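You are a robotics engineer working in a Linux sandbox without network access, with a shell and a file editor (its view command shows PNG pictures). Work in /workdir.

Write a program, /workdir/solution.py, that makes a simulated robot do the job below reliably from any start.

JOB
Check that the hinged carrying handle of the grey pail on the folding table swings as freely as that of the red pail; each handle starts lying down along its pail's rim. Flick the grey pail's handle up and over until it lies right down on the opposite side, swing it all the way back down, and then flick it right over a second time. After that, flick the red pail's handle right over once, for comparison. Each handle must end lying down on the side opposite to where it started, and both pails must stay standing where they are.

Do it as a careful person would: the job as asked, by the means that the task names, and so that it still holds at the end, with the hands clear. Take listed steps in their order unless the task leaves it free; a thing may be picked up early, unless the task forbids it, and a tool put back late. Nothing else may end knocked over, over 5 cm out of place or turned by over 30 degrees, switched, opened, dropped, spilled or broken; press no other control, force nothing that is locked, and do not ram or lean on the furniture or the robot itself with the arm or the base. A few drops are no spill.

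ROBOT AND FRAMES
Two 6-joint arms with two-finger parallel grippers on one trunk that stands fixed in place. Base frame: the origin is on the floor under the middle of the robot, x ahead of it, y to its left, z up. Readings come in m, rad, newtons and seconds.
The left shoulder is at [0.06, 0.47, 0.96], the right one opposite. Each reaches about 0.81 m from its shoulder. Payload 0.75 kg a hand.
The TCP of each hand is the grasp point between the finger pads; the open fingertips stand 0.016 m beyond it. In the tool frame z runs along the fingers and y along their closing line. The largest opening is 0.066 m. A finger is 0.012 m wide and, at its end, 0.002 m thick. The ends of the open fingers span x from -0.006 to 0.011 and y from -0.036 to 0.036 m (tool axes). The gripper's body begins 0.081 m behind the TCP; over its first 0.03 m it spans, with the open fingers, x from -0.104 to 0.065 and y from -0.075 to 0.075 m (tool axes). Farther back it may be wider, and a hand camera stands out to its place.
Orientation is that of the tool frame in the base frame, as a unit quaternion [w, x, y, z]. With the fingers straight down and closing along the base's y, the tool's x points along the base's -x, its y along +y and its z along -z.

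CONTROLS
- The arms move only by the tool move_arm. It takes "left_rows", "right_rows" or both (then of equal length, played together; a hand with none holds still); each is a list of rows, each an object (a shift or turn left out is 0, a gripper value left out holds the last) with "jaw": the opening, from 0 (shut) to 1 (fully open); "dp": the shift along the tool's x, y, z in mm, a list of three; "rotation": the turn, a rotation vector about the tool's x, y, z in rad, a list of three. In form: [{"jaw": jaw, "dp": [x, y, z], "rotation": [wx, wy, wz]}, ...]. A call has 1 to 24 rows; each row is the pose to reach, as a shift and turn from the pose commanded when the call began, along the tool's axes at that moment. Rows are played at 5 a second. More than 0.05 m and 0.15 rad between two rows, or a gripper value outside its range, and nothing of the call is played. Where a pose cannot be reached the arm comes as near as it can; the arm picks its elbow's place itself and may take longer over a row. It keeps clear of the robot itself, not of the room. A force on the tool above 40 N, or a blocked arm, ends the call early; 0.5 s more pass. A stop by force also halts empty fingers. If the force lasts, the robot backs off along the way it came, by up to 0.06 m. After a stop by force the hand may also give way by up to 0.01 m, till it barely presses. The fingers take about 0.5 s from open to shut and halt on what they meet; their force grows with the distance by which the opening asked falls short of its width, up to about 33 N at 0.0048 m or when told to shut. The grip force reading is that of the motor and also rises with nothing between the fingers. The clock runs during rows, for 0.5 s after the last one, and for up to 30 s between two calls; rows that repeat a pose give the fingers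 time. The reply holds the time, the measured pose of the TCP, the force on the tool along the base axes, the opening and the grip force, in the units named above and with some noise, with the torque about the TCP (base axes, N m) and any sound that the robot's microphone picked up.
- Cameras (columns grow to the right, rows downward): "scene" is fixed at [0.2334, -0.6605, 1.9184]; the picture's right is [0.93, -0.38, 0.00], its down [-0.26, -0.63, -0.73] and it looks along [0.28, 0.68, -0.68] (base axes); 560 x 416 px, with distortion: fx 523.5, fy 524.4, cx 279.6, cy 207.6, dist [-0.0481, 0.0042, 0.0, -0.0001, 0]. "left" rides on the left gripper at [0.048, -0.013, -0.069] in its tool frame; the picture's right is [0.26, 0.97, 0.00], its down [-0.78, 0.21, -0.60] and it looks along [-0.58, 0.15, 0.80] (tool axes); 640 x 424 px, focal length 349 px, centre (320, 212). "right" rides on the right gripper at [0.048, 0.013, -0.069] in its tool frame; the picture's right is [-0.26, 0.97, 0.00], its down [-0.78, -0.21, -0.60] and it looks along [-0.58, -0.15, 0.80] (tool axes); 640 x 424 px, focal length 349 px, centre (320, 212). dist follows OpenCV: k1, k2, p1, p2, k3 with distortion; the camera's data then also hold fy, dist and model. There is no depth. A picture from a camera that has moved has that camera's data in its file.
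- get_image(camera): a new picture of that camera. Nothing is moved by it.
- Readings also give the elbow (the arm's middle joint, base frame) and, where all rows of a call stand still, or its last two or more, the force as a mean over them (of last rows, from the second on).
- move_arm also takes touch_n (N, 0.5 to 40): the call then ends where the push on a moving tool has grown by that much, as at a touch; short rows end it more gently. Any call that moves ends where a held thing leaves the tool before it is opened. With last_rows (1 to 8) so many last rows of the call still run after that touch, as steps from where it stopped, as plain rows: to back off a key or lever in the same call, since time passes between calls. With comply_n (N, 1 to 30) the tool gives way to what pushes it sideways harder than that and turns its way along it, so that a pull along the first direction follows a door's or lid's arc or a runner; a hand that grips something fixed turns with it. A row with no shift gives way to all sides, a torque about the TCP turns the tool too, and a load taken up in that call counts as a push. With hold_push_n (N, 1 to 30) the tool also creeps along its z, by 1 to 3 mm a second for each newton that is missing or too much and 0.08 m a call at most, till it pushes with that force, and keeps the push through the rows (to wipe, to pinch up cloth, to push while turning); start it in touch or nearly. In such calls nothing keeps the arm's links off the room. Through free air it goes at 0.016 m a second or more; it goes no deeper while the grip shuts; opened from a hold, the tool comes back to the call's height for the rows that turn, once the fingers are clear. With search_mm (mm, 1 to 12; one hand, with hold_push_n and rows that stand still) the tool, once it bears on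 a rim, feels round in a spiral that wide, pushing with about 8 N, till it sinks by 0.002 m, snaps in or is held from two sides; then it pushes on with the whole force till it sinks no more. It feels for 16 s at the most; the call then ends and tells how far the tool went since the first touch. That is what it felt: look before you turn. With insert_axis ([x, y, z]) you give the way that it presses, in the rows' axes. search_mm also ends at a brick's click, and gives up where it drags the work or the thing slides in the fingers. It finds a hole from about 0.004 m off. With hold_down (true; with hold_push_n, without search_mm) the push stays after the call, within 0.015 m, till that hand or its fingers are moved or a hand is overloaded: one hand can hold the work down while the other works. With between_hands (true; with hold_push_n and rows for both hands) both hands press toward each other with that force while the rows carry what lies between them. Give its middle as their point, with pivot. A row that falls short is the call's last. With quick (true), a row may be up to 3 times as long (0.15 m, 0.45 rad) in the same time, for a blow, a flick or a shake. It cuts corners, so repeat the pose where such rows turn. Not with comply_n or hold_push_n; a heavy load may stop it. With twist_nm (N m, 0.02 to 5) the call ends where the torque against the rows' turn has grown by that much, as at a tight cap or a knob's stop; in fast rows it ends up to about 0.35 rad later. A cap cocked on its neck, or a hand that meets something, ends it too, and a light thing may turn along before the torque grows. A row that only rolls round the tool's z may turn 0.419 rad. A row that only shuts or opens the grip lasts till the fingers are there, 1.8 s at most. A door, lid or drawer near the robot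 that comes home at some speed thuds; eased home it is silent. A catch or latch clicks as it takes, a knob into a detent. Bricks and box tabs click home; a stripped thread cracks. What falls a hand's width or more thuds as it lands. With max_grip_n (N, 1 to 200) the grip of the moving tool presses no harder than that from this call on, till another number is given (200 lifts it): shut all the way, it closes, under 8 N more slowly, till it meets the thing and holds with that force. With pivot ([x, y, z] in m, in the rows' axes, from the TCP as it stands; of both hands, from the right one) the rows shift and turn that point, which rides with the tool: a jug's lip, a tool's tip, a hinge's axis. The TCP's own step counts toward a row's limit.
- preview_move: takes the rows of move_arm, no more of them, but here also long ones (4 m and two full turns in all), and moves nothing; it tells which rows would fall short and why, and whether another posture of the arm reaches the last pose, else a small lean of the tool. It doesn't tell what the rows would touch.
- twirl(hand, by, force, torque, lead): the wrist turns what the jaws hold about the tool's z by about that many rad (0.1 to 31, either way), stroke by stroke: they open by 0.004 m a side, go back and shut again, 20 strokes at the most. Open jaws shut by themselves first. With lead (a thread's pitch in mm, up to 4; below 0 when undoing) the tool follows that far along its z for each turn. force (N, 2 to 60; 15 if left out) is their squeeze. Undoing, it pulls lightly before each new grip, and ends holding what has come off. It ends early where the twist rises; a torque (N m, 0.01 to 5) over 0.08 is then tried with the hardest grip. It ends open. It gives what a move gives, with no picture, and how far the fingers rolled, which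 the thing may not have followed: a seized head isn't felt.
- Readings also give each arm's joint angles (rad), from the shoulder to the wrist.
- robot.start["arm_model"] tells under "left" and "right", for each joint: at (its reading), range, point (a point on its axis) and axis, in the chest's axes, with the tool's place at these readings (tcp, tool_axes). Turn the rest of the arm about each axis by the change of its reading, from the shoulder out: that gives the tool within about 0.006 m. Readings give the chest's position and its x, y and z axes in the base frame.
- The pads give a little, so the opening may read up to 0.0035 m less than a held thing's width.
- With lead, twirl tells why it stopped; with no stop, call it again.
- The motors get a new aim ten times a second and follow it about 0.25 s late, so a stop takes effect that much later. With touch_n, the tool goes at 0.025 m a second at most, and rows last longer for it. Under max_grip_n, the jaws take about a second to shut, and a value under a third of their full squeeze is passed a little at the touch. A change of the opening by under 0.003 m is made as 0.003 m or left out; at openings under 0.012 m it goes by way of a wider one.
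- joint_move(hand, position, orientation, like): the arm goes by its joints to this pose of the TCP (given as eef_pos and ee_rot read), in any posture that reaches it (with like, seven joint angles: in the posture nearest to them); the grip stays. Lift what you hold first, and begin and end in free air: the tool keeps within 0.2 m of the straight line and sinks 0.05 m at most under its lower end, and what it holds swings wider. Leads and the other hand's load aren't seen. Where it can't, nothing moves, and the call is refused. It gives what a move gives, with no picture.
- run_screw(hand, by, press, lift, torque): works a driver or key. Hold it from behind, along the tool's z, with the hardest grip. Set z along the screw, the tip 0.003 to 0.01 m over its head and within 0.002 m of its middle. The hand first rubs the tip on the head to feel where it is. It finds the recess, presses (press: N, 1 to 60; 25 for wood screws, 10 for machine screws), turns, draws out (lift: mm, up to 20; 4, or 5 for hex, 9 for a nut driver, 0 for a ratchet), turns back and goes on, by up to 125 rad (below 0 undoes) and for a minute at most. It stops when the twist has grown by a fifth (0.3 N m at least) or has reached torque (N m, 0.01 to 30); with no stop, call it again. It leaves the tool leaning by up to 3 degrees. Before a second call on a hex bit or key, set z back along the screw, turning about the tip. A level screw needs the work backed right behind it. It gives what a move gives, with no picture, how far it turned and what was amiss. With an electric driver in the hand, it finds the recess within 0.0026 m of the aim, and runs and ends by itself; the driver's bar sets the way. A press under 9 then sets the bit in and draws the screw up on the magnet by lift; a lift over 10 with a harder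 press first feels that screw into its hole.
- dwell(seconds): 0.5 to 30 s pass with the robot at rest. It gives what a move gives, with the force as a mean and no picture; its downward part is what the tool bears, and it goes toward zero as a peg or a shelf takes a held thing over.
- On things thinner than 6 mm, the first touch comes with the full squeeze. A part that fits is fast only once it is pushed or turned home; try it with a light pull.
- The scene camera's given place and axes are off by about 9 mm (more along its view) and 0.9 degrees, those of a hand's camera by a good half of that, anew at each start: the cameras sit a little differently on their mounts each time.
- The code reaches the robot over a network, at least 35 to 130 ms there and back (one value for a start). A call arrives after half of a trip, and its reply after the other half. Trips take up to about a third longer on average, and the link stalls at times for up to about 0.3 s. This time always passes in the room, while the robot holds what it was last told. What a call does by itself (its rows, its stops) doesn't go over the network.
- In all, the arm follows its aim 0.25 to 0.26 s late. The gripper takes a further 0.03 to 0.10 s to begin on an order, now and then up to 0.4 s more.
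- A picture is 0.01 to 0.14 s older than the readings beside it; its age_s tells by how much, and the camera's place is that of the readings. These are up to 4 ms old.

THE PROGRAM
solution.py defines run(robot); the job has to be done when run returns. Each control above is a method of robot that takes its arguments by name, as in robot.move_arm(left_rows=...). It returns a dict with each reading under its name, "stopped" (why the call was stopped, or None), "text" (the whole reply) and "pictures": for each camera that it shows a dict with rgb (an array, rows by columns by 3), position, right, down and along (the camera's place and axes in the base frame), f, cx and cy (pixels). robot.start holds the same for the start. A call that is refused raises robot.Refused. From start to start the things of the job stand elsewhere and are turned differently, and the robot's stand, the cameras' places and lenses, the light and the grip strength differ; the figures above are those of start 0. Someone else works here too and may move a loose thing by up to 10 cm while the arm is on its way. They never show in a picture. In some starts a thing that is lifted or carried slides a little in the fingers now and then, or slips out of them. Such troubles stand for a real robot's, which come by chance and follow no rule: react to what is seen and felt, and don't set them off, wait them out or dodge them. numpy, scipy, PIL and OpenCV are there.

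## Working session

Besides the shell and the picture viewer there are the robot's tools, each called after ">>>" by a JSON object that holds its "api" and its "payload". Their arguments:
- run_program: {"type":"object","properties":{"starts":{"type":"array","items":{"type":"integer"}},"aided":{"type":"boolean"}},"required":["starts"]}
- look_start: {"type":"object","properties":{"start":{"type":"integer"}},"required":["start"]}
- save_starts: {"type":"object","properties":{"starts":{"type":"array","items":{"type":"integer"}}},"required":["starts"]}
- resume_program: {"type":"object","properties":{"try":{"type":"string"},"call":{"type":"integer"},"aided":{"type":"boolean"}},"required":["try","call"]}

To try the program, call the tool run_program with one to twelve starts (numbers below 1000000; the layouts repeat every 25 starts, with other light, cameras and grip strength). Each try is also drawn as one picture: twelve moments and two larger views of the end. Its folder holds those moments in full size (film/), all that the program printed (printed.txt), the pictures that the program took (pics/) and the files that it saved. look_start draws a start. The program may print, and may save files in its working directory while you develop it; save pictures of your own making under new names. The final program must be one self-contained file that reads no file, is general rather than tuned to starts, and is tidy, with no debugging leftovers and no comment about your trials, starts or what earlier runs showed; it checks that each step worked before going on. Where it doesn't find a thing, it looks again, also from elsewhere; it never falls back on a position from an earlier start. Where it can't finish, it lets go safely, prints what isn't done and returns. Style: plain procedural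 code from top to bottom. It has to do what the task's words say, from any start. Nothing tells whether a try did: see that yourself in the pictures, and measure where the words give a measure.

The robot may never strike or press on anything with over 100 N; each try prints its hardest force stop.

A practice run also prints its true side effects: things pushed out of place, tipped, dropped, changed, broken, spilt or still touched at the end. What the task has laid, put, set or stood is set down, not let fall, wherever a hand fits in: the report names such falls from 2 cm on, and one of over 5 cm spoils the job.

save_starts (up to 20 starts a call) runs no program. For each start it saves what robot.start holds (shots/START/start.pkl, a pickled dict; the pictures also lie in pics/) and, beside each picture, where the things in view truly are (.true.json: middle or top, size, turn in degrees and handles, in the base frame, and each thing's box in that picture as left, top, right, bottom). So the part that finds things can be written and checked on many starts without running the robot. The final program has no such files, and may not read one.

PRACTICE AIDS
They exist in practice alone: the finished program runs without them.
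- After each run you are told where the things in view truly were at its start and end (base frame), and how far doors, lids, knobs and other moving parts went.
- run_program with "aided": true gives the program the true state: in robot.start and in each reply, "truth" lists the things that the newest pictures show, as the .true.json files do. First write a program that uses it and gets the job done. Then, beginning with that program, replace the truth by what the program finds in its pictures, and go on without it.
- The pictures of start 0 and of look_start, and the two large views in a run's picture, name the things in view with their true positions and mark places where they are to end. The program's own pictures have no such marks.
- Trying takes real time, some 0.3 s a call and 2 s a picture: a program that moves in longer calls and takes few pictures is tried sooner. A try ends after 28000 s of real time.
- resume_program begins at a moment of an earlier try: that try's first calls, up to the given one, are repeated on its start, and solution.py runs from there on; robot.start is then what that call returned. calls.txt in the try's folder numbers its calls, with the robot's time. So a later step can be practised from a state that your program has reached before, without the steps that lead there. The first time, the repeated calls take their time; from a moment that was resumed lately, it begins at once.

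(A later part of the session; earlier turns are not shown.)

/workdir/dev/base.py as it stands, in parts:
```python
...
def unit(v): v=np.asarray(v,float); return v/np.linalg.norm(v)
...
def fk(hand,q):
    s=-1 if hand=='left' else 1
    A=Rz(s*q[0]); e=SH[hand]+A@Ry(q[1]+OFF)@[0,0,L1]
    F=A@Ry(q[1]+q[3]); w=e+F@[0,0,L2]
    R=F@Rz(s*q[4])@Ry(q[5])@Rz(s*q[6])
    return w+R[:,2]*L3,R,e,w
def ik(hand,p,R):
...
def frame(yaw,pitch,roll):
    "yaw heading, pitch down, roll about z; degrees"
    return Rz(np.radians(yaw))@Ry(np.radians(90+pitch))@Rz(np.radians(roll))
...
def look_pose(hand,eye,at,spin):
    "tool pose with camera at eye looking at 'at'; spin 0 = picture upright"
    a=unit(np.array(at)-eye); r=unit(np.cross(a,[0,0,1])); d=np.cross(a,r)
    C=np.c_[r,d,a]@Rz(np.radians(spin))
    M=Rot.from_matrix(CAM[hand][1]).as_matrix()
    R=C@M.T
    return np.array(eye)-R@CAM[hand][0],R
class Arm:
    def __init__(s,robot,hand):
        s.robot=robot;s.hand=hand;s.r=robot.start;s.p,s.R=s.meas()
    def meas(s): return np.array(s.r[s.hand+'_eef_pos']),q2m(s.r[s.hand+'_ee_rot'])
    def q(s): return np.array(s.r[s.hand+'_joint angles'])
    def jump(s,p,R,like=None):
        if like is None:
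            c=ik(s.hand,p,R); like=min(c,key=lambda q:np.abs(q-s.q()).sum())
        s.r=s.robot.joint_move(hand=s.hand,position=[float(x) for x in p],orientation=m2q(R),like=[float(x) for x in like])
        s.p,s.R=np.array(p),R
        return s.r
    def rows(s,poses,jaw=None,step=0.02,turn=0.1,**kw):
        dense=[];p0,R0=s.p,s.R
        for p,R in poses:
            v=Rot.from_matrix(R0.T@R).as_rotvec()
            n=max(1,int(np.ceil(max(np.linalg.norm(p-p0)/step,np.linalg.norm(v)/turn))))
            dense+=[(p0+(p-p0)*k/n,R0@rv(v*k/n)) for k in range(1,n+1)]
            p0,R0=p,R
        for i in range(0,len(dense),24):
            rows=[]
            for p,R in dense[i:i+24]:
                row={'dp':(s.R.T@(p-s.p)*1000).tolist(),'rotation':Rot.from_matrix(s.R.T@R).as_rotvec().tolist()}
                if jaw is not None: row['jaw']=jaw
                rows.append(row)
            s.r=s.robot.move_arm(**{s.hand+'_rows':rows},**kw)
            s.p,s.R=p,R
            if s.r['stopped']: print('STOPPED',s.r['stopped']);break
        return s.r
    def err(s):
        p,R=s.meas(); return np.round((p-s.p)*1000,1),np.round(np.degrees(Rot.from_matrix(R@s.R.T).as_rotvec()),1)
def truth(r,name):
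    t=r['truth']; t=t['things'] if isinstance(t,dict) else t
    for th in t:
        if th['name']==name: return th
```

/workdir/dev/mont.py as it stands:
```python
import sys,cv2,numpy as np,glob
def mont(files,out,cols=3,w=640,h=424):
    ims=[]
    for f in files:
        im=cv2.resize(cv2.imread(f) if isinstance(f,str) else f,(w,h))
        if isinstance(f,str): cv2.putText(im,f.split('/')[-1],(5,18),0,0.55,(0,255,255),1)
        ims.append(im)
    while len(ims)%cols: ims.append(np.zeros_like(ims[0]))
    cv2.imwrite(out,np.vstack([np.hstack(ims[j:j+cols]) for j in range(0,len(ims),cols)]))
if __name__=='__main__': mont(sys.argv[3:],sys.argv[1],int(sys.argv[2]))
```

View /tmp/z.png

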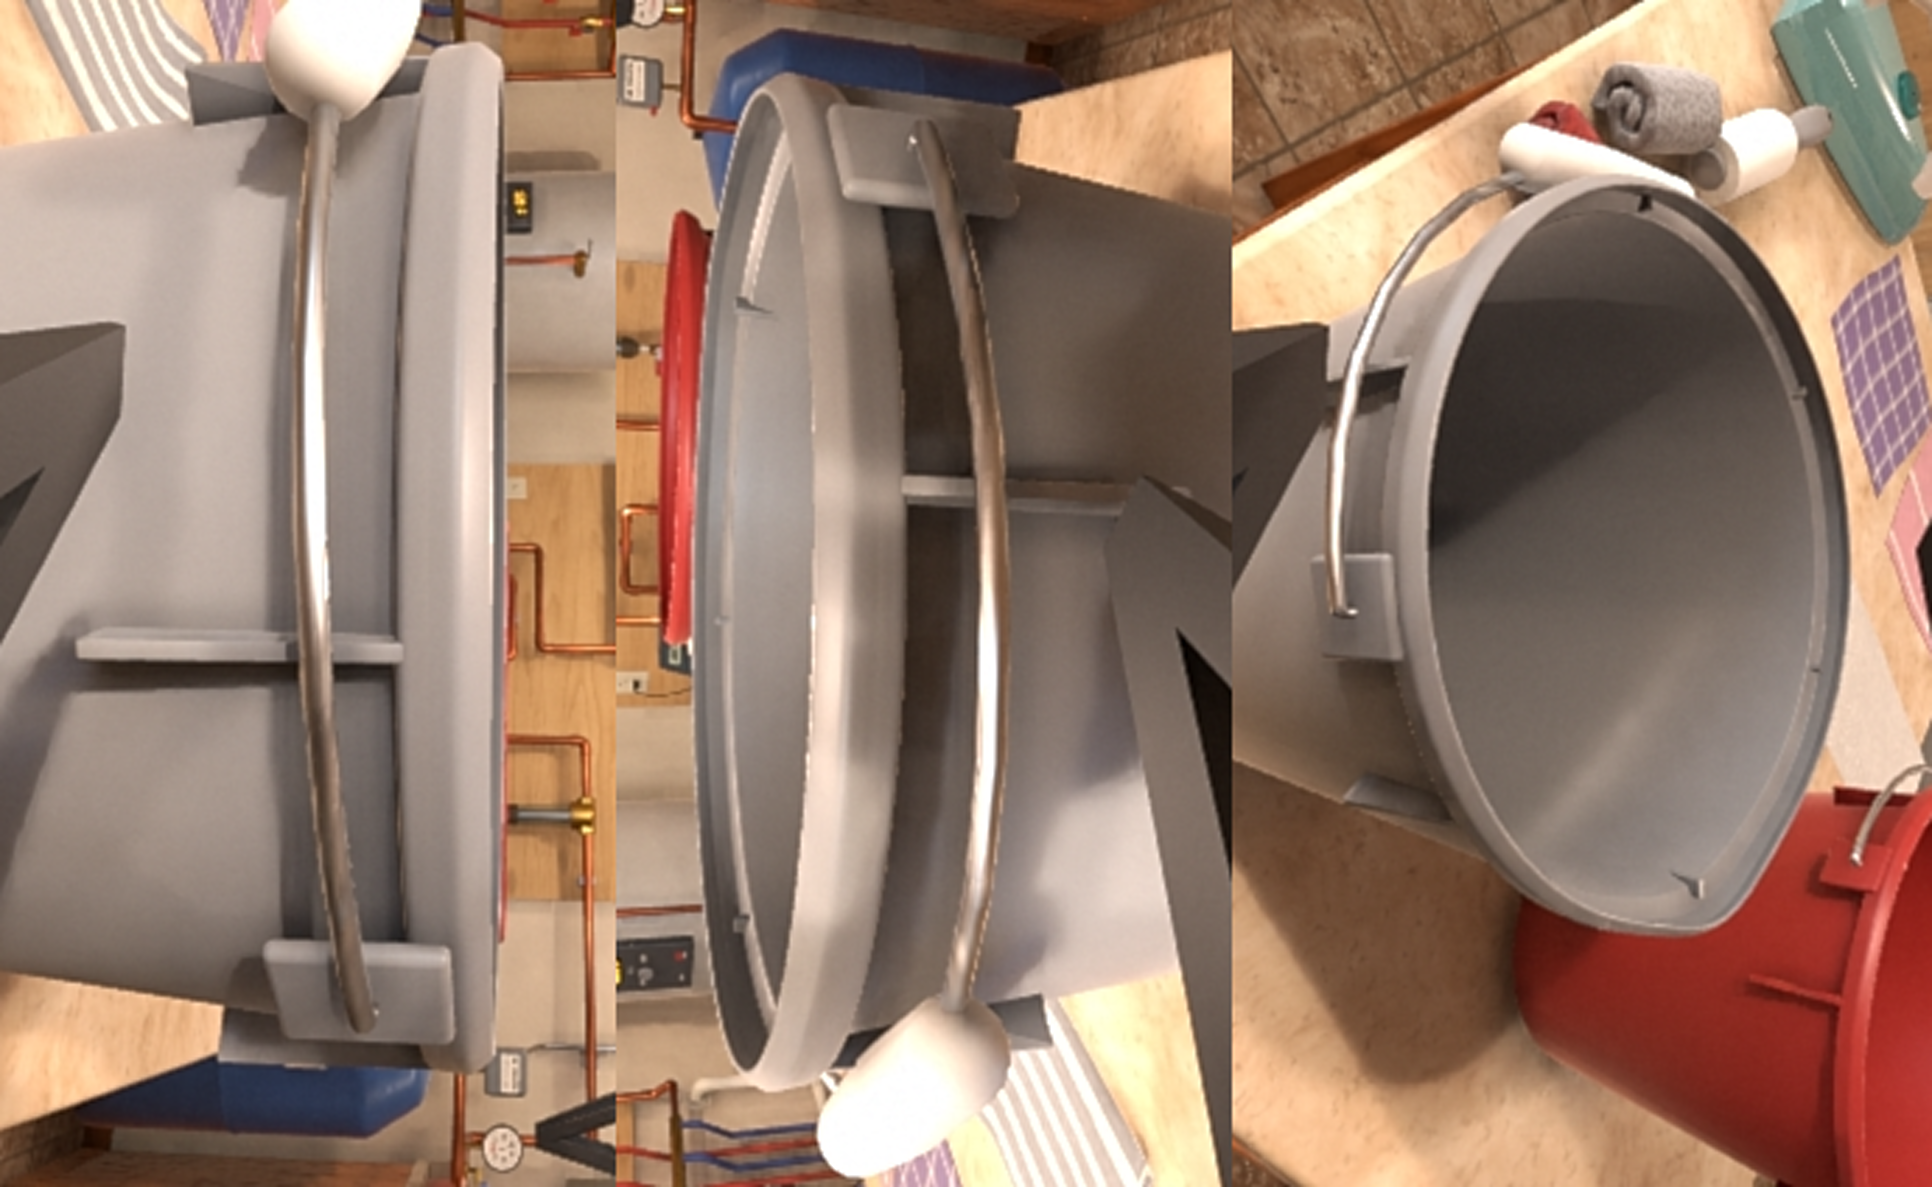

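```bash
cd /workdir/dev; cat > e2.py <<'E'
def run(robot):
    log=[]
    L=Arm(robot,'left');Rr=Arm(robot,'right')
    def shot(cam,tag):
        r=robot.get_image(camera=cam); r['tag']=tag; log.append(r)
        t=truth(r,'well pail handle'); print(tag,cam,t['now'],t['pivot'],L.err(),r['left_force'],r['clock'])
    # gripper portraits
    p=np.array([0.3,0.05,1.3])
    Rr.jump(*look_pose('right',np.array([0.12,-0.15,1.40]),p+[-0.02,0.07,0],0+20))
    for roll,jaw in ((90,1),(0,1),(-90,1),(-90,0)):
        L.jump(p,frame(-50,0,roll)); L.rows([(L.p,L.R)]*2,jaw=jaw); shot('right','grip%d'%roll)
    shot('left','shut')
    L.rows([(L.p,L.R)]*2,jaw=0.5);shot('left','half')
    L.rows([(L.p,L.R)]*2,jaw=1)
    Rr.jump(*look_pose('right',np.array([0.27,-0.1,1.38]),np.array([0.5,0.15,1.15]),20))
    t=truth(robot.start,'well pail handle');c=np.array(t['pivot']);u=np.array(t['handles'][0])-c;u[2]=0;u=unit(u);a=np.cross([0,0,1],u)
    al=np.radians(45); rad=np.cos(al)*a+np.sin(al)*u
    head=np.degrees(np.arctan2(-rad[1],-rad[0]))+15
    R=frame(head,0,90); down=R[:,1]*np.sign(-R[2,1])
    def tcp(tip): return tip-0.016*R[:,2]-0.033*down
    tip=c+rad*0.116+[0,0,-0.018]
    L.jump(tcp(tip)-R[:,2]*0.07+[0,0,0.1],R)
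    L.rows([(tcp(tip)-R[:,2]*0.05,R)]); shot('left','pre')
    L.rows([(tcp(tip),R)],step=0.01); shot('left','in'); shot('right','in')
    for dz in (0.02,0.035,0.05,0.065,0.035):
        L.rows([(tcp(tip+[0,0,dz]-u*max(0,dz-0.04)*0.5+R[:,2]*max(0,dz-0.04)*0.5),R)],step=0.006); shot('left','up%g'%dz); shot('right','up')
    L.rows([(L.p-R[:,2]*0.06,R)],step=0.01); shot('left','out'); robot.dwell(seconds=3); shot('right','out')
    pickle.dump(log,open('log.pkl','wb'))
E
cat base.py e2.py > ../solution.py; python3 -c "
from base import *
p=np.array([0.3,0.05,1.3])
print(ik('right',*look_pose('right',np.array([0.12,-0.15,1.40]),p+[-0.02,0.07,0],20)))
print(ik('right',*look_pose('right',np.array([0.27,-0.1,1.38]),np.array([0.5,0.15,1.15]),20)))
for r in (90,0,-90): print(ik('left',p,frame(-50,0,r)))
print(ik('left',np.array([0.49,0.21,1.12]),frame(-63,0,90)))
"
```

```text
[array([ 1.68413344, -0.34048297,  0.        ,  1.7295164 , -1.80783375,
        0.8426349 , -1.46483017]), array([ 1.68413344, -0.34048297,  0.        ,  1.7295164 ,  1.3337589 ,
       -0.8426349 ,  1.67676249])]
[array([ 1.26651355, -0.10725113,  0.        ,  1.45775201, -1.31192311,
        0.66912501, -1.88224834]), array([ 1.26651355, -0.10725113,  0.        ,  1.45775201,  1.82966955,
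       -0.66912501,  1.25934431])]
[array([ 1.17511283, -0.22652959,  0.        ,  1.68297764, -1.22022297,
        0.32272117, -0.36801717]), array([ 1.17511283, -0.22652959,  0.        ,  1.68297764,  1.92136968,
       -0.32272117,  2.77357548])]
[array([ 1.17511283, -0.22652959,  0.        ,  1.68297764, -1.22022297,
        0.32272117,  1.20277915]), array([ 1.17511283, -0.22652959,  0.        ,  1.68297764,  1.92136968,
       -0.32272117, -1.9388135 ])]
[array([ 1.17511283, -0.22652959,  0.        ,  1.68297764, -1.22022297,
        0.32272117,  2.77357548]), array([ 1.17511283, -0.22652959,  0.        ,  1.68297764,  1.92136968,
       -0.32272117, -0.36801717])]
[array([0.2366325 , 0.07061041, 0.        , 1.96687389, 1.93836288,
       0.95122537, 2.55604728]), array([ 0.2366325 ,  0.07061041,  0.        ,  1.96687389, -1.20322977,
       -0.95122537, -0.58554538])]
```

>>> {"api": "run_program", "payload": {"starts": [0], "aided": true}}

```text
start 0: the program crashed; ended at 3 s after 2 calls; force stops 0; side effects: none; picture: runs/004_start0/film.png
truly, at the start (base frame, m): well pail handle middle [0.577, 0.174, 1.094], turned to 93.0 degrees (shut 93.0, open -93.0); flush pail handle middle [0.666, -0.26, 1.094], turned to 93.0 degrees (shut 93.0, open -93.0); flush pail middle [0.55, -0.26, 1.0], turned 90.0 degrees; soap bar drawer middle [0.485, -0.362, 0.776], slid to 0.0 (shut 0.0, open 0.27)
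truly, at the end (base frame, m): well pail handle middle [0.577, 0.174, 1.094], turned to 93.0 degrees (shut 93.0, open -93.0); flush pail handle middle [0.666, -0.26, 1.094], turned to 93.0 degrees (shut 93.0, open -93.0)
truly, parts that move: well pail handle turns from 93 (shut) to -93 (open) degrees: 93 at the start, 93 to 93 on the way, 93 at the end; flush pail handle turns from 93 (shut) to -93 (open) degrees: 93 at the start, 93 to 93 on the way, 93 at the end; soap bar drawer slides from 0 (shut) to 270 (open) mm: 0 at the start, 0 to 0 on the way, 0 at the end
Traceback (most recent call last):
  File "solution.py", line 89, in run
    L.jump(p,frame(-50,0,roll)); L.rows([(L.p,L.R)]*2,jaw=jaw); shot('right','grip%d'%roll)
    ~~~~~~^^^^^^^^^^^^^^^^^^^^^
  File "solution.py", line 53, in jump
    s.r=s.robot.joint_move(hand=s.hand,position=[float(x) for x in p],orientation=m2q(R),like=[float(x) for x in like])
        ~~~~~~~~~~~~~~~~~~^^^^^^^^^^^^^^^^^^^^^^^^^^^^^^^^^^^^^^^^^^^^^^^^^^^^^^^^^^^^^^^^^^^^^^^^^^^^^^^^^^^^^^^^^^^^^
Refused: it found no way there; nothing moved
```

```bash
cd /workdir/dev; python3 - <<'E'
s=open('e2.py').read()
s=s.replace("""    Rr.jump(*look_pose('right',np.array([0.12,-0.15,1.40]),p+[-0.02,0.07,0],0+20))
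""","""    L.jump(np.array([0.3,0.3,1.3]),frame(-30,30,45))
    L.jump(p,frame(-30,0,90))
    Rr.jump(*look_pose('right',np.array([0.14,-0.2,1.40]),p+[-0.04,0.03,0],0+20))
""").replace("frame(-50,0,roll)","frame(-30,0,roll)").replace("p=np.array([0.3,0.05,1.3])","p=np.array([0.36,0.08,1.3])")
s=s.replace("L.jump(p,frame(-30,0,roll)); L.rows([(L.p,L.R)]*2,jaw=jaw)","L.rows([(p,frame(-30,0,roll))]*3,jaw=jaw)")
s=s.replace("""    Rr.jump(*look_pose('right',np.array([0.27,-0.1,1.38]),np.array([0.5,0.15,1.15]),20))
""","""    L.rows([(np.array([0.36,0.3,1.3]),frame(-50,0,0)),(np.array([0.42,0.3,1.25]),frame(-63,0,90))])
    Rr.jump(*look_pose('right',np.array([0.27,-0.1,1.38]),np.array([0.5,0.15,1.15]),20))
""")
open('e2.py','w').write(s)
E
cat base.py e2.py > ../solution.py
```

```text
(no output)
```

>>> {"api": "run_program", "payload": {"starts": [0], "aided": true}}

```text
start 0: the program crashed; ended at 2 s after 2 calls; force stops 0; side effects: none; picture: runs/005_start0/film.png
truly, at the start (base frame, m): well pail handle middle [0.577, 0.174, 1.094], turned to 93.0 degrees (shut 93.0, open -93.0); flush pail handle middle [0.666, -0.26, 1.094], turned to 93.0 degrees (shut 93.0, open -93.0); flush pail middle [0.55, -0.26, 1.0], turned 90.0 degrees; soap bar drawer middle [0.485, -0.362, 0.776], slid to 0.0 (shut 0.0, open 0.27)
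truly, at the end (base frame, m): well pail handle middle [0.577, 0.174, 1.094], turned to 93.0 degrees (shut 93.0, open -93.0); flush pail handle middle [0.666, -0.26, 1.094], turned to 93.0 degrees (shut 93.0, open -93.0); flush pail middle [0.55, -0.26, 1.0], turned 90.0 degrees; well pail middle [0.515, 0.077, 1.0], turned 147.0 degrees; soap bar drawer middle [0.485, -0.362, 0.776], slid to 0.0 (shut 0.0, open 0.27)
truly, parts that move: well pail handle turns from 93 (shut) to -93 (open) degrees: 93 at the start, 93 to 93 on the way, 93 at the end; flush pail handle turns from 93 (shut) to -93 (open) degrees: 93 at the start, 93 to 93 on the way, 93 at the end; soap bar drawer slides from 0 (shut) to 270 (open) mm: 0 at the start, 0 to 0 on the way, 0 at the end
Traceback (most recent call last):
  File "solution.py", line 88, in run
    L.jump(p,frame(-30,0,90))
    ~~~~~~^^^^^^^^^^^^^^^^^^^
  File "solution.py", line 53, in jump
    s.r=s.robot.joint_move(hand=s.hand,position=[float(x) for x in p],orientation=m2q(R),like=[float(x) for x in like])
        ~~~~~~~~~~~~~~~~~~^^^^^^^^^^^^^^^^^^^^^^^^^^^^^^^^^^^^^^^^^^^^^^^^^^^^^^^^^^^^^^^^^^^^^^^^^^^^^^^^^^^^^^^^^^^^^
Refused: it found no way there; nothing moved
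```

```bash
cd /workdir/dev; cat ../runs/005_start0/calls.txt; python3 -c "
from base import *
np.set_printoptions(precision=2,suppress=True)
q0=np.array([-0.002, -0.337, 0.0, 1.587, 0.0, 1.899, 0.0])
near=lambda c,q0:min(c,key=lambda q:np.abs(q-q0).sum())
qa=near(ik('left',np.array([0.3,0.3,1.3]),frame(-30,30,45)),q0)
qb=near(ik('left',np.array([0.36,0.08,1.3]),frame(-30,0,90)),qa)
print(qa,qb)
for t in np.linspace(0,1,6): print(fk('left',qa+(qb-qa)*t)[0])
qb=near(ik('left',np.array([0.3,0.05,1.3]),frame(-50,0,90)),q0)
print(qb)
for t in np.linspace(0,1,6): print(fk('left',q0+(qb-q0)*t)[0])
"
```

```text
1 1.6 s joint_move
[ 0.75 -0.63  0.    1.63 -0.22  1.12 -0.58] [ 1.16 -0.14  0.    1.59 -1.42  0.64 -0.19]
[0.3 0.3 1.3]
[0.34 0.28 1.3 ]
[0.36 0.25 1.3 ]
[0.38 0.2  1.31]
[0.38 0.14 1.31]
[0.36 0.08 1.3 ]
[ 1.18 -0.23  0.    1.68 -1.22  0.32 -0.37]
[0.3  0.47 1.16]
[0.37 0.45 1.16]
[0.42 0.39 1.19]
[0.44 0.29 1.23]
[0.41 0.17 1.27]
[0.3  0.05 1.3 ]
```

```bash
cd /workdir/dev; cat > e2b.py <<'E'
def run(robot):
    L=Arm(robot,'left')
    L.jump(np.array([0.3,0.3,1.3]),frame(-30,30,45))
    def prev(p,R):
        r=robot.preview_move(left_rows=[{'dp':(L.R.T@(p-L.p)*1000).tolist(),'rotation':Rot.from_matrix(L.R.T@R).as_rotvec().tolist()}])
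        print(r)
    for p,R in [((0.36,0.08,1.3),frame(-30,0,90)),((0.36,0.18,1.3),frame(-30,0,90)),((0.36,0.08,1.3),frame(-30,30,45)),((0.36,-0.05,1.3),frame(-50,10,45))]:
        prev(np.array(p),R)
        try:
            L.jump(np.array(p),R); print('ok',L.q()); L.jump(np.array([0.3,0.3,1.3]),frame(-30,30,45))
        except robot.Refused as e: print(e)
    r=L.rows([(np.array([0.36,0.08,1.3]),frame(-30,0,90))]); print(r['text'])
E
cat base.py e2b.py > ../solution.py
```

```text
(no output)
```

>>> {"api": "run_program", "payload": {"starts": [0], "aided": true}}

```text
start 0: the program ran to its end; ended at 8 s after 11 calls; force stops 0; side effects: none; picture: runs/006_start0/film.png
truly, at the start (base frame, m): well pail handle middle [0.577, 0.174, 1.094], turned to 93.0 degrees (shut 93.0, open -93.0); flush pail handle middle [0.666, -0.26, 1.094], turned to 93.0 degrees (shut 93.0, open -93.0); flush pail middle [0.55, -0.26, 1.0], turned 90.0 degrees; soap bar drawer middle [0.485, -0.362, 0.776], slid to 0.0 (shut 0.0, open 0.27)
truly, at the end (base frame, m): well pail handle middle [0.577, 0.174, 1.094], turned to 93.0 degrees (shut 93.0, open -93.0); flush pail handle middle [0.666, -0.26, 1.094], turned to 93.0 degrees (shut 93.0, open -93.0); well pail middle [0.515, 0.077, 1.0], turned 147.0 degrees; flush pail middle [0.55, -0.26, 1.0], turned 90.0 degrees; soap bar drawer middle [0.485, -0.362, 0.776], slid to 0.0 (shut 0.0, open 0.27)
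truly, parts that move: well pail handle turns from 93 (shut) to -93 (open) degrees: 93 at the start, 93 to 93 on the way, 93 at the end; flush pail handle turns from 93 (shut) to -93 (open) degrees: 93 at the start, 93 to 93 on the way, 93 at the end; soap bar drawer slides from 0 (shut) to 270 (open) mm: 0 at the start, 0 to 0 on the way, 0 at the end
e': [0.666, -0.26, 1.094], 'handles': [[0.676, -0.26, 1.093]], 'moves': 'turns', 'axis': [0.0, 1.0, 0.0], 'pivot': [0.55, -0.26, 1.1], 'now': 93.0, 'shut_open': [93.0, -93.0]}, {'name': 'flush pail', 'centre': [0.55, -0.26, 1.0], 'size': [0.24, 0.236, 0.24], 'yaw': 90.0, 'tilt': 0, 'foot_top_z': [0.88, 1.12]}, {'name': 'well pail', 'centre': [0.515, 0.077, 1.0], 'size': [0.24, 0.236, 0.24], 'yaw': 147.0, 'tilt': 0, 'foot_top_z': [0.88, 1.12]}, {'name': 'soap bar drawer', 'centre': [0.485, -0.362, 0.776], 'handles': [[0.321, -0.362, 0.791]], 'moves': 'slides', 'axis': [-1.0, 0.0, 0.0], 'now': 0.0, 'shut_open': [0.0, 0.27]}], 'pictures': {}}
ok [ 1.107  0.052  0.     1.035 -0.541  1.168 -0.232]
{'stopped': None, 'text': 'every row is in reach', 'every row is in reach': '', 'truth': [{'name': 'well pail handle', 'centre': [0.577, 0.174, 1.094], 'handles': [[0.583, 0.183, 1.093]], 'moves': 'turns', 'axis': [-0.84, 0.54, 0.0], 'pivot': [0.515, 0.077, 1.1], 'now': 93.0, 'shut_open': [93.0, -93.0]}, {'name': 'flush pail handle', 'centre': [0.666, -0.26, 1.094], 'handles': [[0.676, -0.26, 1.093]], 'moves': 'turns', 'axis': [0.0, 1.0, 0.0], 'pivot': [0.55, -0.26, 1.1], 'now': 93.0, 'shut_open': [93.0, -93.0]}, {'name': 'flush pail', 'centre': [0.55, -0.26, 1.0], 'size': [0.24, 0.236, 0.24], 'yaw': 90.0, 'tilt': 0, 'foot_top_z': [0.88, 1.12]}, {'name': 'well pail', 'centre': [0.515, 0.077, 1.0], 'size': [0.24, 0.236, 0.24], 'yaw':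 147.0, 'tilt': 0, 'foot_top_z': [0.88, 1.12]}, {'name': 'soap bar drawer', 'centre': [0.485, -0.362, 0.776], 'handles': [[0.321, -0.362, 0.791]], 'moves': 'slides', 'axis': [-1.0, 0.0, 0.0], 'now': 0.0, 'shut_open': [0.0, 0.27]}], 'pictures': {}}
it found no way there; nothing moved
clock: 8.3
left_eef_pos: [0.3613, 0.0808, 1.2912]
left_ee_rot: [0.604, 0.618, 0.357, 0.354]
left_force: [-6.8, 11.7, -6.4]
left_ft_torque: [0.04, 0.18, 0.39]
left_width: 0.066
left_finger_force: 0.2
left_joint angles: [1.157, -0.134, 0.0, 1.606, -1.407, 0.651, -0.195]
left_elbow: [0.068, 0.4529, 1.265]
right_eef_pos: [0.3004, -0.4692, 1.1571]
right_ee_rot: [-0.004, -0.002, 1.0, 0.002]
right_force: [0.8, 0.4, 0.7]
right_ft_torque: [-0.07, 0.0, -0.05]
right_width: 0.066
right_finger_force: 0.1
right_joint angles: [0.0, -0.337, 0.0, 1.588, 0.003, 1.899, -0.003]
right_elbow: [0.0169, -0.4703, 1.2628]
left joints allow a turn about the tool's z of: [2.793, -3.142]
chest position: [-0.0, 0.0001, 0.9599]
chest axes: [[1.0, 0.0, 0.0], [0.0, 1.0, 0.0], [0.0, 0.0, 1.0]]
```

```bash
cd /workdir/dev; python3 - <<'E'
s=open('base.py').read()
old=s[s.index("    def jump("):s.index("    def rows(")]
new='''    def jump(s,p,R,like=None,**kw):
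        q0=min(ik(s.hand,s.p,s.R),key=lambda q:np.abs(q-s.q()).sum())
        c=ik(s.hand,p,R)
        same=[q for q in c if q[5]*q0[5]>0]
        q1=min(same or c,key=lambda q:np.abs(q-q0).sum())
        n=int(np.ceil(np.abs(q1-q0).max()/0.09))+1
        return s.rows([fk(s.hand,q0+(q1-q0)*k/n)[:2] for k in range(1,n+1)]+[(np.array(p),R)],step=0.045,turn=0.14,**kw)
'''
s=s.replace(old,new).replace("s.p,s.R=s.meas()\n","s.p,s.R=s.meas();s.R=frame(0,90,0)\n")
open('base.py','w').write(s)
E
cat base.py e2.py > ../solution.py
```

```text
(no output)
```

>>> {"api": "run_program", "payload": {"starts": [0], "aided": true}}

```text
start 0: the program crashed; ended at 20 s after 6 calls; force stops 0; side effects: none; picture: runs/007_start0/film.png
truly, at the start (base frame, m): well pail handle middle [0.577, 0.174, 1.094], turned to 93.0 degrees (shut 93.0, open -93.0); flush pail handle middle [0.666, -0.26, 1.094], turned to 93.0 degrees (shut 93.0, open -93.0); flush pail middle [0.55, -0.26, 1.0], turned 90.0 degrees; soap bar drawer middle [0.485, -0.362, 0.776], slid to 0.0 (shut 0.0, open 0.27)
truly, at the end (base frame, m): well pail handle middle [0.577, 0.174, 1.094], turned to 93.0 degrees (shut 93.0, open -93.0); flush pail handle middle [0.666, -0.26, 1.094], turned to 93.0 degrees (shut 93.0, open -93.0); well pail middle [0.515, 0.077, 1.0], turned 147.0 degrees
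truly, parts that move: well pail handle turns from 93 (shut) to -93 (open) degrees: 93 at the start, 93 to 93 on the way, 93 at the end; flush pail handle turns from 93 (shut) to -93 (open) degrees: 93 at the start, 93 to 93 on the way, 93 at the end; soap bar drawer slides from 0 (shut) to 270 (open) mm: 0 at the start, 0 to 0 on the way, 0 at the end
Traceback (most recent call last):
  File "solution.py", line 92, in run
    L.rows([(p,frame(-30,0,roll))]*3,jaw=jaw); shot('right','grip%d'%roll)
                                               ~~~~^^^^^^^^^^^^^^^^^^^^^^^
  File "solution.py", line 85, in shot
    t=truth(r,'well pail handle'); print(tag,cam,t['now'],t['pivot'],L.err(),r['left_force'],r['clock'])
                                                                             ~^^^^^^^^^^^^^^
KeyError: 'left_force'
```

```bash
cd /workdir/dev; sed -i "s/L.err(),r\['left_force'\],r\['clock'\])/L.err(),L.r['left_force'],L.r['clock'])/; s/r\['tag'\]=tag;/r['tag']=tag; r['L']=L.meas(); r['R']=Rr.meas();r['Lq']=L.q();r['Rq']=Rr.q();r['w']=L.r['left_width'];/" e2.py; cat base.py e2.py > ../solution.py; cat ../runs/007_start0/calls.txt; ls ../runs/007_start0/pics
```

```text
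1 4.8 s move_arm
2 8.6 s move_arm
3 13.9 s move_arm
4 18.9 s move_arm
5 20.1 s move_arm
6 20.3 s get_image
000_left.json
000_left.png
000_right.json
000_right.png
000_scene.json
000_scene.png
009_right.json
009_right.png
```

>>> {"api": "run_program", "payload": {"starts": [0], "aided": true}}

```text
start 0: the program ran to its end; ended at 60 s after 44 calls; force stops 0; side effects: none; picture: runs/008_start0/film.png
truly, at the start (base frame, m): well pail handle middle [0.577, 0.174, 1.094], turned to 93.0 degrees (shut 93.0, open -93.0); flush pail handle middle [0.666, -0.26, 1.094], turned to 93.0 degrees (shut 93.0, open -93.0); flush pail middle [0.55, -0.26, 1.0], turned 90.0 degrees; soap bar drawer middle [0.485, -0.362, 0.776], slid to 0.0 (shut 0.0, open 0.27)
truly, at the end (base frame, m): well pail handle middle [0.577, 0.174, 1.094], turned to 93.0 degrees (shut 93.0, open -93.0); flush pail handle middle [0.666, -0.26, 1.094], turned to 93.0 degrees (shut 93.0, open -93.0); well pail middle [0.515, 0.077, 1.0], turned 147.0 degrees; flush pail middle [0.55, -0.26, 1.0], turned 90.0 degrees
truly, parts that move: well pail handle turns from 93 (shut) to -93 (open) degrees: 93 at the start, 93 to 93 on the way, 93 at the end; flush pail handle turns from 93 (shut) to -93 (open) degrees: 93 at the start, 93 to 93 on the way, 93 at the end; soap bar drawer slides from 0 (shut) to 270 (open) mm: 0 at the start, 0 to 0 on the way, 0 at the end
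[0.515, 0.077, 1.1] (array([ 1.5,  2.5, -6.5]), array([0.9, 0.5, 0.5])) [-5.1, 11.2, -8.0] 20.1
grip0 right 93.0 [0.515, 0.077, 1.1] (array([-0.6, -0.5, -3.2]), array([0.6, 0.2, 0.2])) [-3.3, 6.1, -3.0] 24.5
grip-90 right 93.0 [0.515, 0.077, 1.1] (array([-0.7, -0.9, -2. ]), array([ 0.7, -0.1,  0.2])) [-3.4, 4.3, -0.6] 28.8
grip-90 right 93.0 [0.515, 0.077, 1.1] (array([-0.9, -1.4, -3.1]), array([0.7, 0.5, 0.2])) [-4.4, 10.2, -7.8] 30.5
shut left 93.0 [0.515, 0.077, 1.1] (array([-0.9, -1.4, -3.1]), array([0.7, 0.5, 0.2])) [-4.4, 10.2, -7.8] 30.5
half left 93.0 [0.515, 0.077, 1.1] (array([-0.8, -1.3, -2.7]), array([0.5, 0.5, 0.1])) [1.5, -1.3, 3.3] 32.7
pre left 93.0 [0.515, 0.077, 1.1] (array([-143.2, -222.9,  127.3]), array([-53.5,  59. ,   8.1])) [-1.9, 12.3, -3.2] 44.6
in left 93.0 [0.515, 0.077, 1.1] (array([-135.3, -212.6,  135.3]), array([-53.8,  59.1,   7.9])) [-7.2, 13.3, -5.4] 46.5
in right 93.0 [0.515, 0.077, 1.1] (array([-135.3, -212.6,  135.3]), array([-53.8,  59.1,   7.9])) [-7.2, 13.3, -5.4] 46.5
up0.02 left 93.0 [0.515, 0.077, 1.1] (array([-116.7, -204.7,  112.1]), array([-53.3,  59.3,   8.4])) [4.5, -11.6, 2.0] 48.1
up right 93.0 [0.515, 0.077, 1.1] (array([-116.7, -204.7,  112.1]), array([-53.3,  59.3,   8.4])) [4.5, -11.6, 2.0] 48.1
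up0.035 left 93.0 [0.515, 0.077, 1.1] (array([-104.5, -198.3,   93.5]), array([-52.8,  59.5,   8.8])) [7.0, -16.1, 1.1] 49.4
up right 93.0 [0.515, 0.077, 1.1] (array([-104.5, -198.3,   93.5]), array([-52.8,  59.5,   8.8])) [7.0, -16.1, 1.1] 49.4
up0.05 left 93.0 [0.515, 0.077, 1.1] (array([ -90.4, -182.4,   81.6]), array([-52.2,  59.8,   9.3])) [-1.4, -1.9, -6.8] 50.8
up right 93.0 [0.515, 0.077, 1.1] (array([ -90.4, -182.4,   81.6]), array([-52.2,  59.8,   9.3])) [-1.4, -1.9, -6.8] 50.8
up0.065 left 93.0 [0.515, 0.077, 1.1] (array([ -75.3, -161.8,   87.7]), array([-53.2,  59.5,   8.5])) [-7.3, 6.5, -5.8] 52.4
up right 93.0 [0.515, 0.077, 1.1] (array([ -75.3, -161.8,   87.7]), array([-53.2,  59.5,   8.5])) [-7.3, 6.5, -5.8] 52.4
up0.035 left 93.0 [0.515, 0.077, 1.1] (array([-102.3, -196.5,   93.2]), array([-52.7,  59.8,   9. ])) [10.5, -14.2, 3.2] 54.5
up right 93.0 [0.515, 0.077, 1.1] (array([-102.3, -196.5,   93.2]), array([-52.7,  59.8,   9. ])) [10.5, -14.2, 3.2] 54.5
out left 93.0 [0.515, 0.077, 1.1] (array([-118.9, -208.2,   85.6]), array([-52.8,  59.5,   8.8])) [9.2, -12.9, 2.6] 56.5
out right 93.0 [0.515, 0.077, 1.1] (array([-118.9, -208.2,   85.6]), array([-52.8,  59.5,   8.8])) [9.2, -12.9, 2.6] 56.5
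```

```bash
cd /workdir; cat runs/008_start0/calls.txt | head -30; ls runs/008_start0/pics/*.png | head -30; python3 - <<'E'
import pickle,sys,cv2,numpy as np
sys.path.insert(0,'dev')
from mont import mont
log=pickle.load(open('runs/008_start0/log.pkl','rb'))
for r in log[:7]: print(r['tag'],r['Lq'],r['w'])
g=lambda im:(255*(im/255.)**0.55).astype(np.uint8)
mont([g(list(r['pictures'].values())[0]['rgb'][:,:,::-1]) for r in log[:6]],'/tmp/a.png',2,960,636)
E
```

```text
1 4.8 s move_arm
2 8.6 s move_arm
3 14.0 s move_arm
4 18.9 s move_arm
5 20.1 s move_arm
6 20.3 s get_image
7 24.5 s move_arm
8 24.6 s get_image
9 28.8 s move_arm
10 28.9 s get_image
11 30.5 s move_arm
12 30.6 s get_image
13 30.7 s get_image
14 32.7 s move_arm
15 32.8 s get_image
16 34.0 s move_arm
17 36.6 s move_arm
18 39.3 s move_arm
19 41.5 s move_arm
20 42.9 s move_arm
21 44.6 s move_arm
22 44.7 s get_image
23 46.5 s move_arm
24 46.6 s get_image
25 46.7 s get_image
26 48.1 s move_arm
27 48.1 s get_image
28 48.2 s get_image
29 49.4 s move_arm
30 49.5 s get_image
runs/008_start0/pics/000_left.png
runs/008_start0/pics/000_right.png
runs/008_start0/pics/000_scene.png
runs/008_start0/pics/009_right.png
runs/008_start0/pics/011_right.png
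runs/008_start0/pics/014_right.png
runs/008_start0/pics/016_right.png
runs/008_start0/pics/017_left.png
runs/008_start0/pics/019_left.png
runs/008_start0/pics/029_left.png
runs/008_start0/pics/031_left.png
runs/008_start0/pics/032_right.png
runs/008_start0/pics/034_left.png
runs/008_start0/pics/035_right.png
runs/008_start0/pics/037_left.png
runs/008_start0/pics/038_right.png
runs/008_start0/pics/041_left.png
runs/008_start0/pics/042_right.png
runs/008_start0/pics/044_left.png
runs/008_start0/pics/045_right.png
runs/008_start0/pics/047_left.png
runs/008_start0/pics/048_right.png
runs/008_start0/pics/051_left.png
runs/008_start0/pics/053_right.png
grip90 [ 1.155 -0.138  0.     1.604 -1.407  0.649 -0.202] 0.066
grip0 [ 1.162 -0.133  0.     1.593 -1.41   0.651  1.368] 0.066
grip-90 [ 1.162 -0.131  0.     1.59  -1.412  0.651  2.934] 0.066
grip-90 [ 1.162 -0.131  0.     1.59  -1.401  0.651  2.932] 0.0
shut [ 1.162 -0.131  0.     1.59  -1.401  0.651  2.932] 0.0
half [ 1.162 -0.131  0.     1.59  -1.405  0.651  2.937] 0.033
pre [ 1.204 -0.091  0.     1.85  -2.264  0.552  2.082] 0.066
```

View /tmp/a.png

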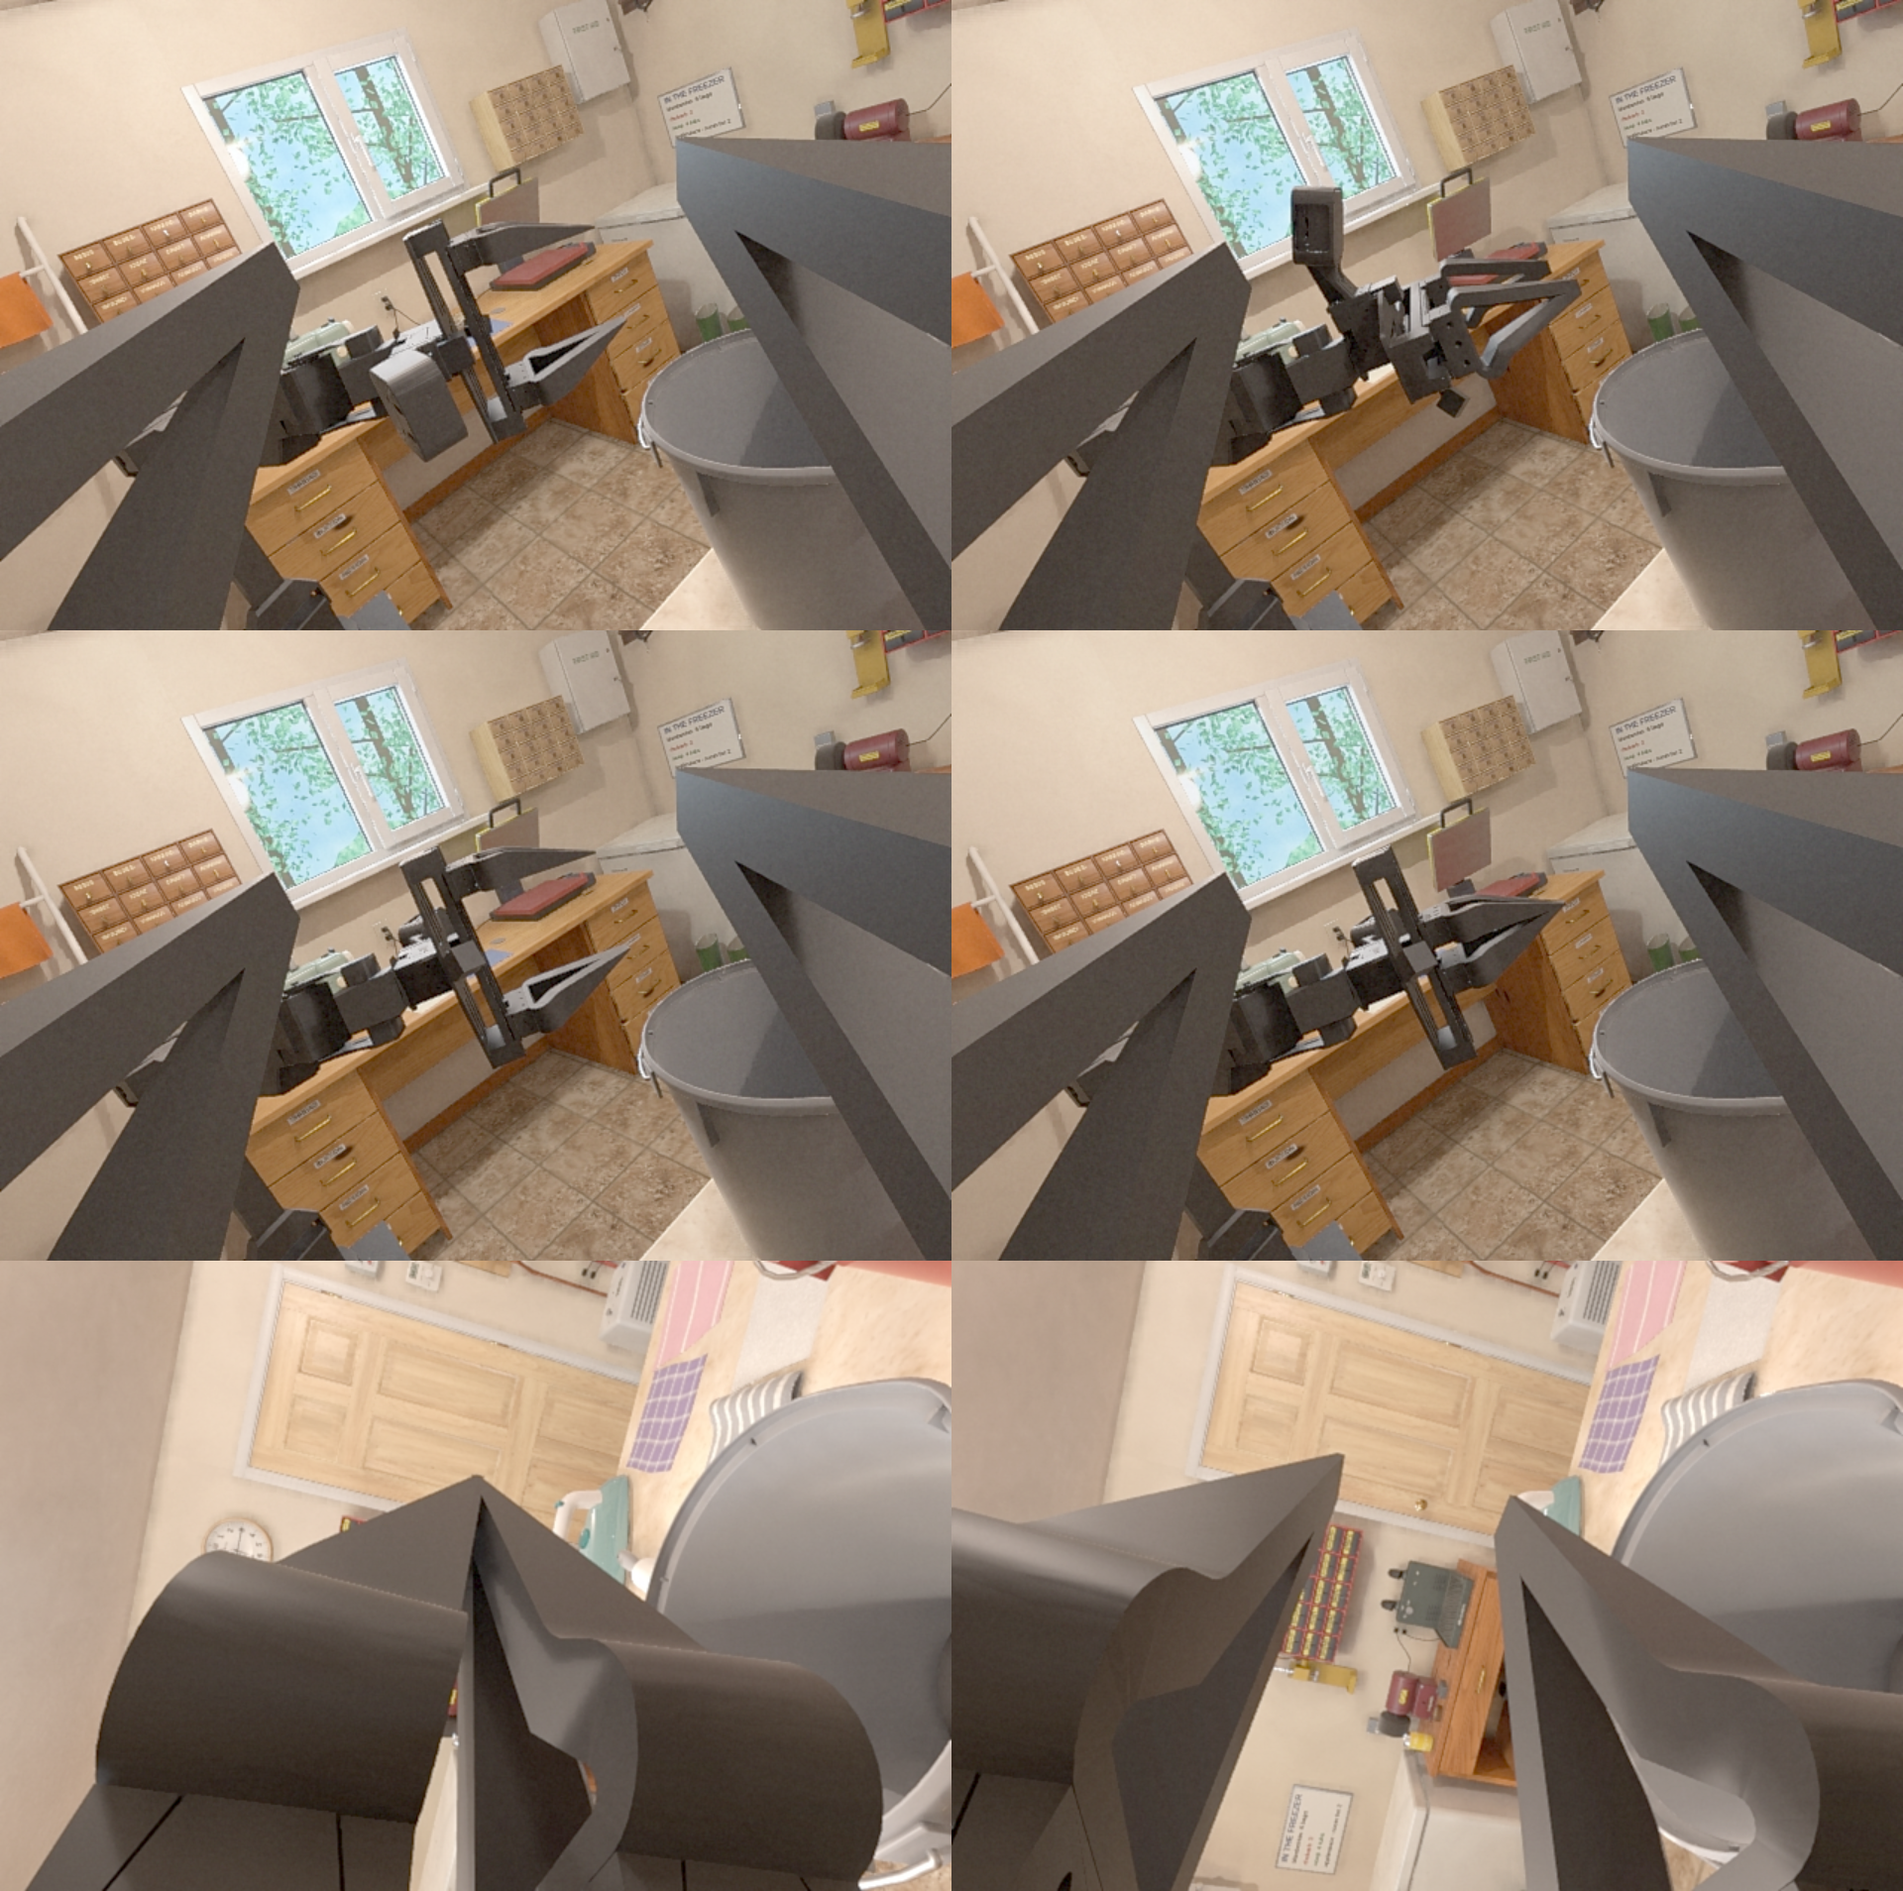

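```bash
cd /workdir/dev; grep -n STOP ../runs/008_start0/printed.txt; python3 - <<'E'
s=open('base.py').read()
s=s.replace("            if s.r['stopped']: print('STOPPED',s.r['stopped']);break\n","""            if s.r['stopped'] or np.abs(s.err()[0]).max()>25 or not s.r['text'].startswith('clock'): print('STOPPED',s.r['stopped'],s.r['text'][:400],s.err())
            if s.r['stopped']: break
""")
open('base.py','w').write(s)
s=open('e2.py').read()
a=s.index("    # gripper portraits");b=s.index("    Rr.jump(*look_pose('right',np.array([0.27")
s=s[:a]+s[b:]
s=s.replace("L.jump(tcp(tip)-R[:,2]*0.07+[0,0,0.1],R)","L.jump(np.array([0.35,0.42,1.25]),frame(-20,50,30));L.jump(tcp(tip)-R[:,2]*0.07+[0,0,0.05],R)")
open('e2.py','w').write(s)
E
cat base.py e2.py > ../solution.py
```

```text
(no output)
```

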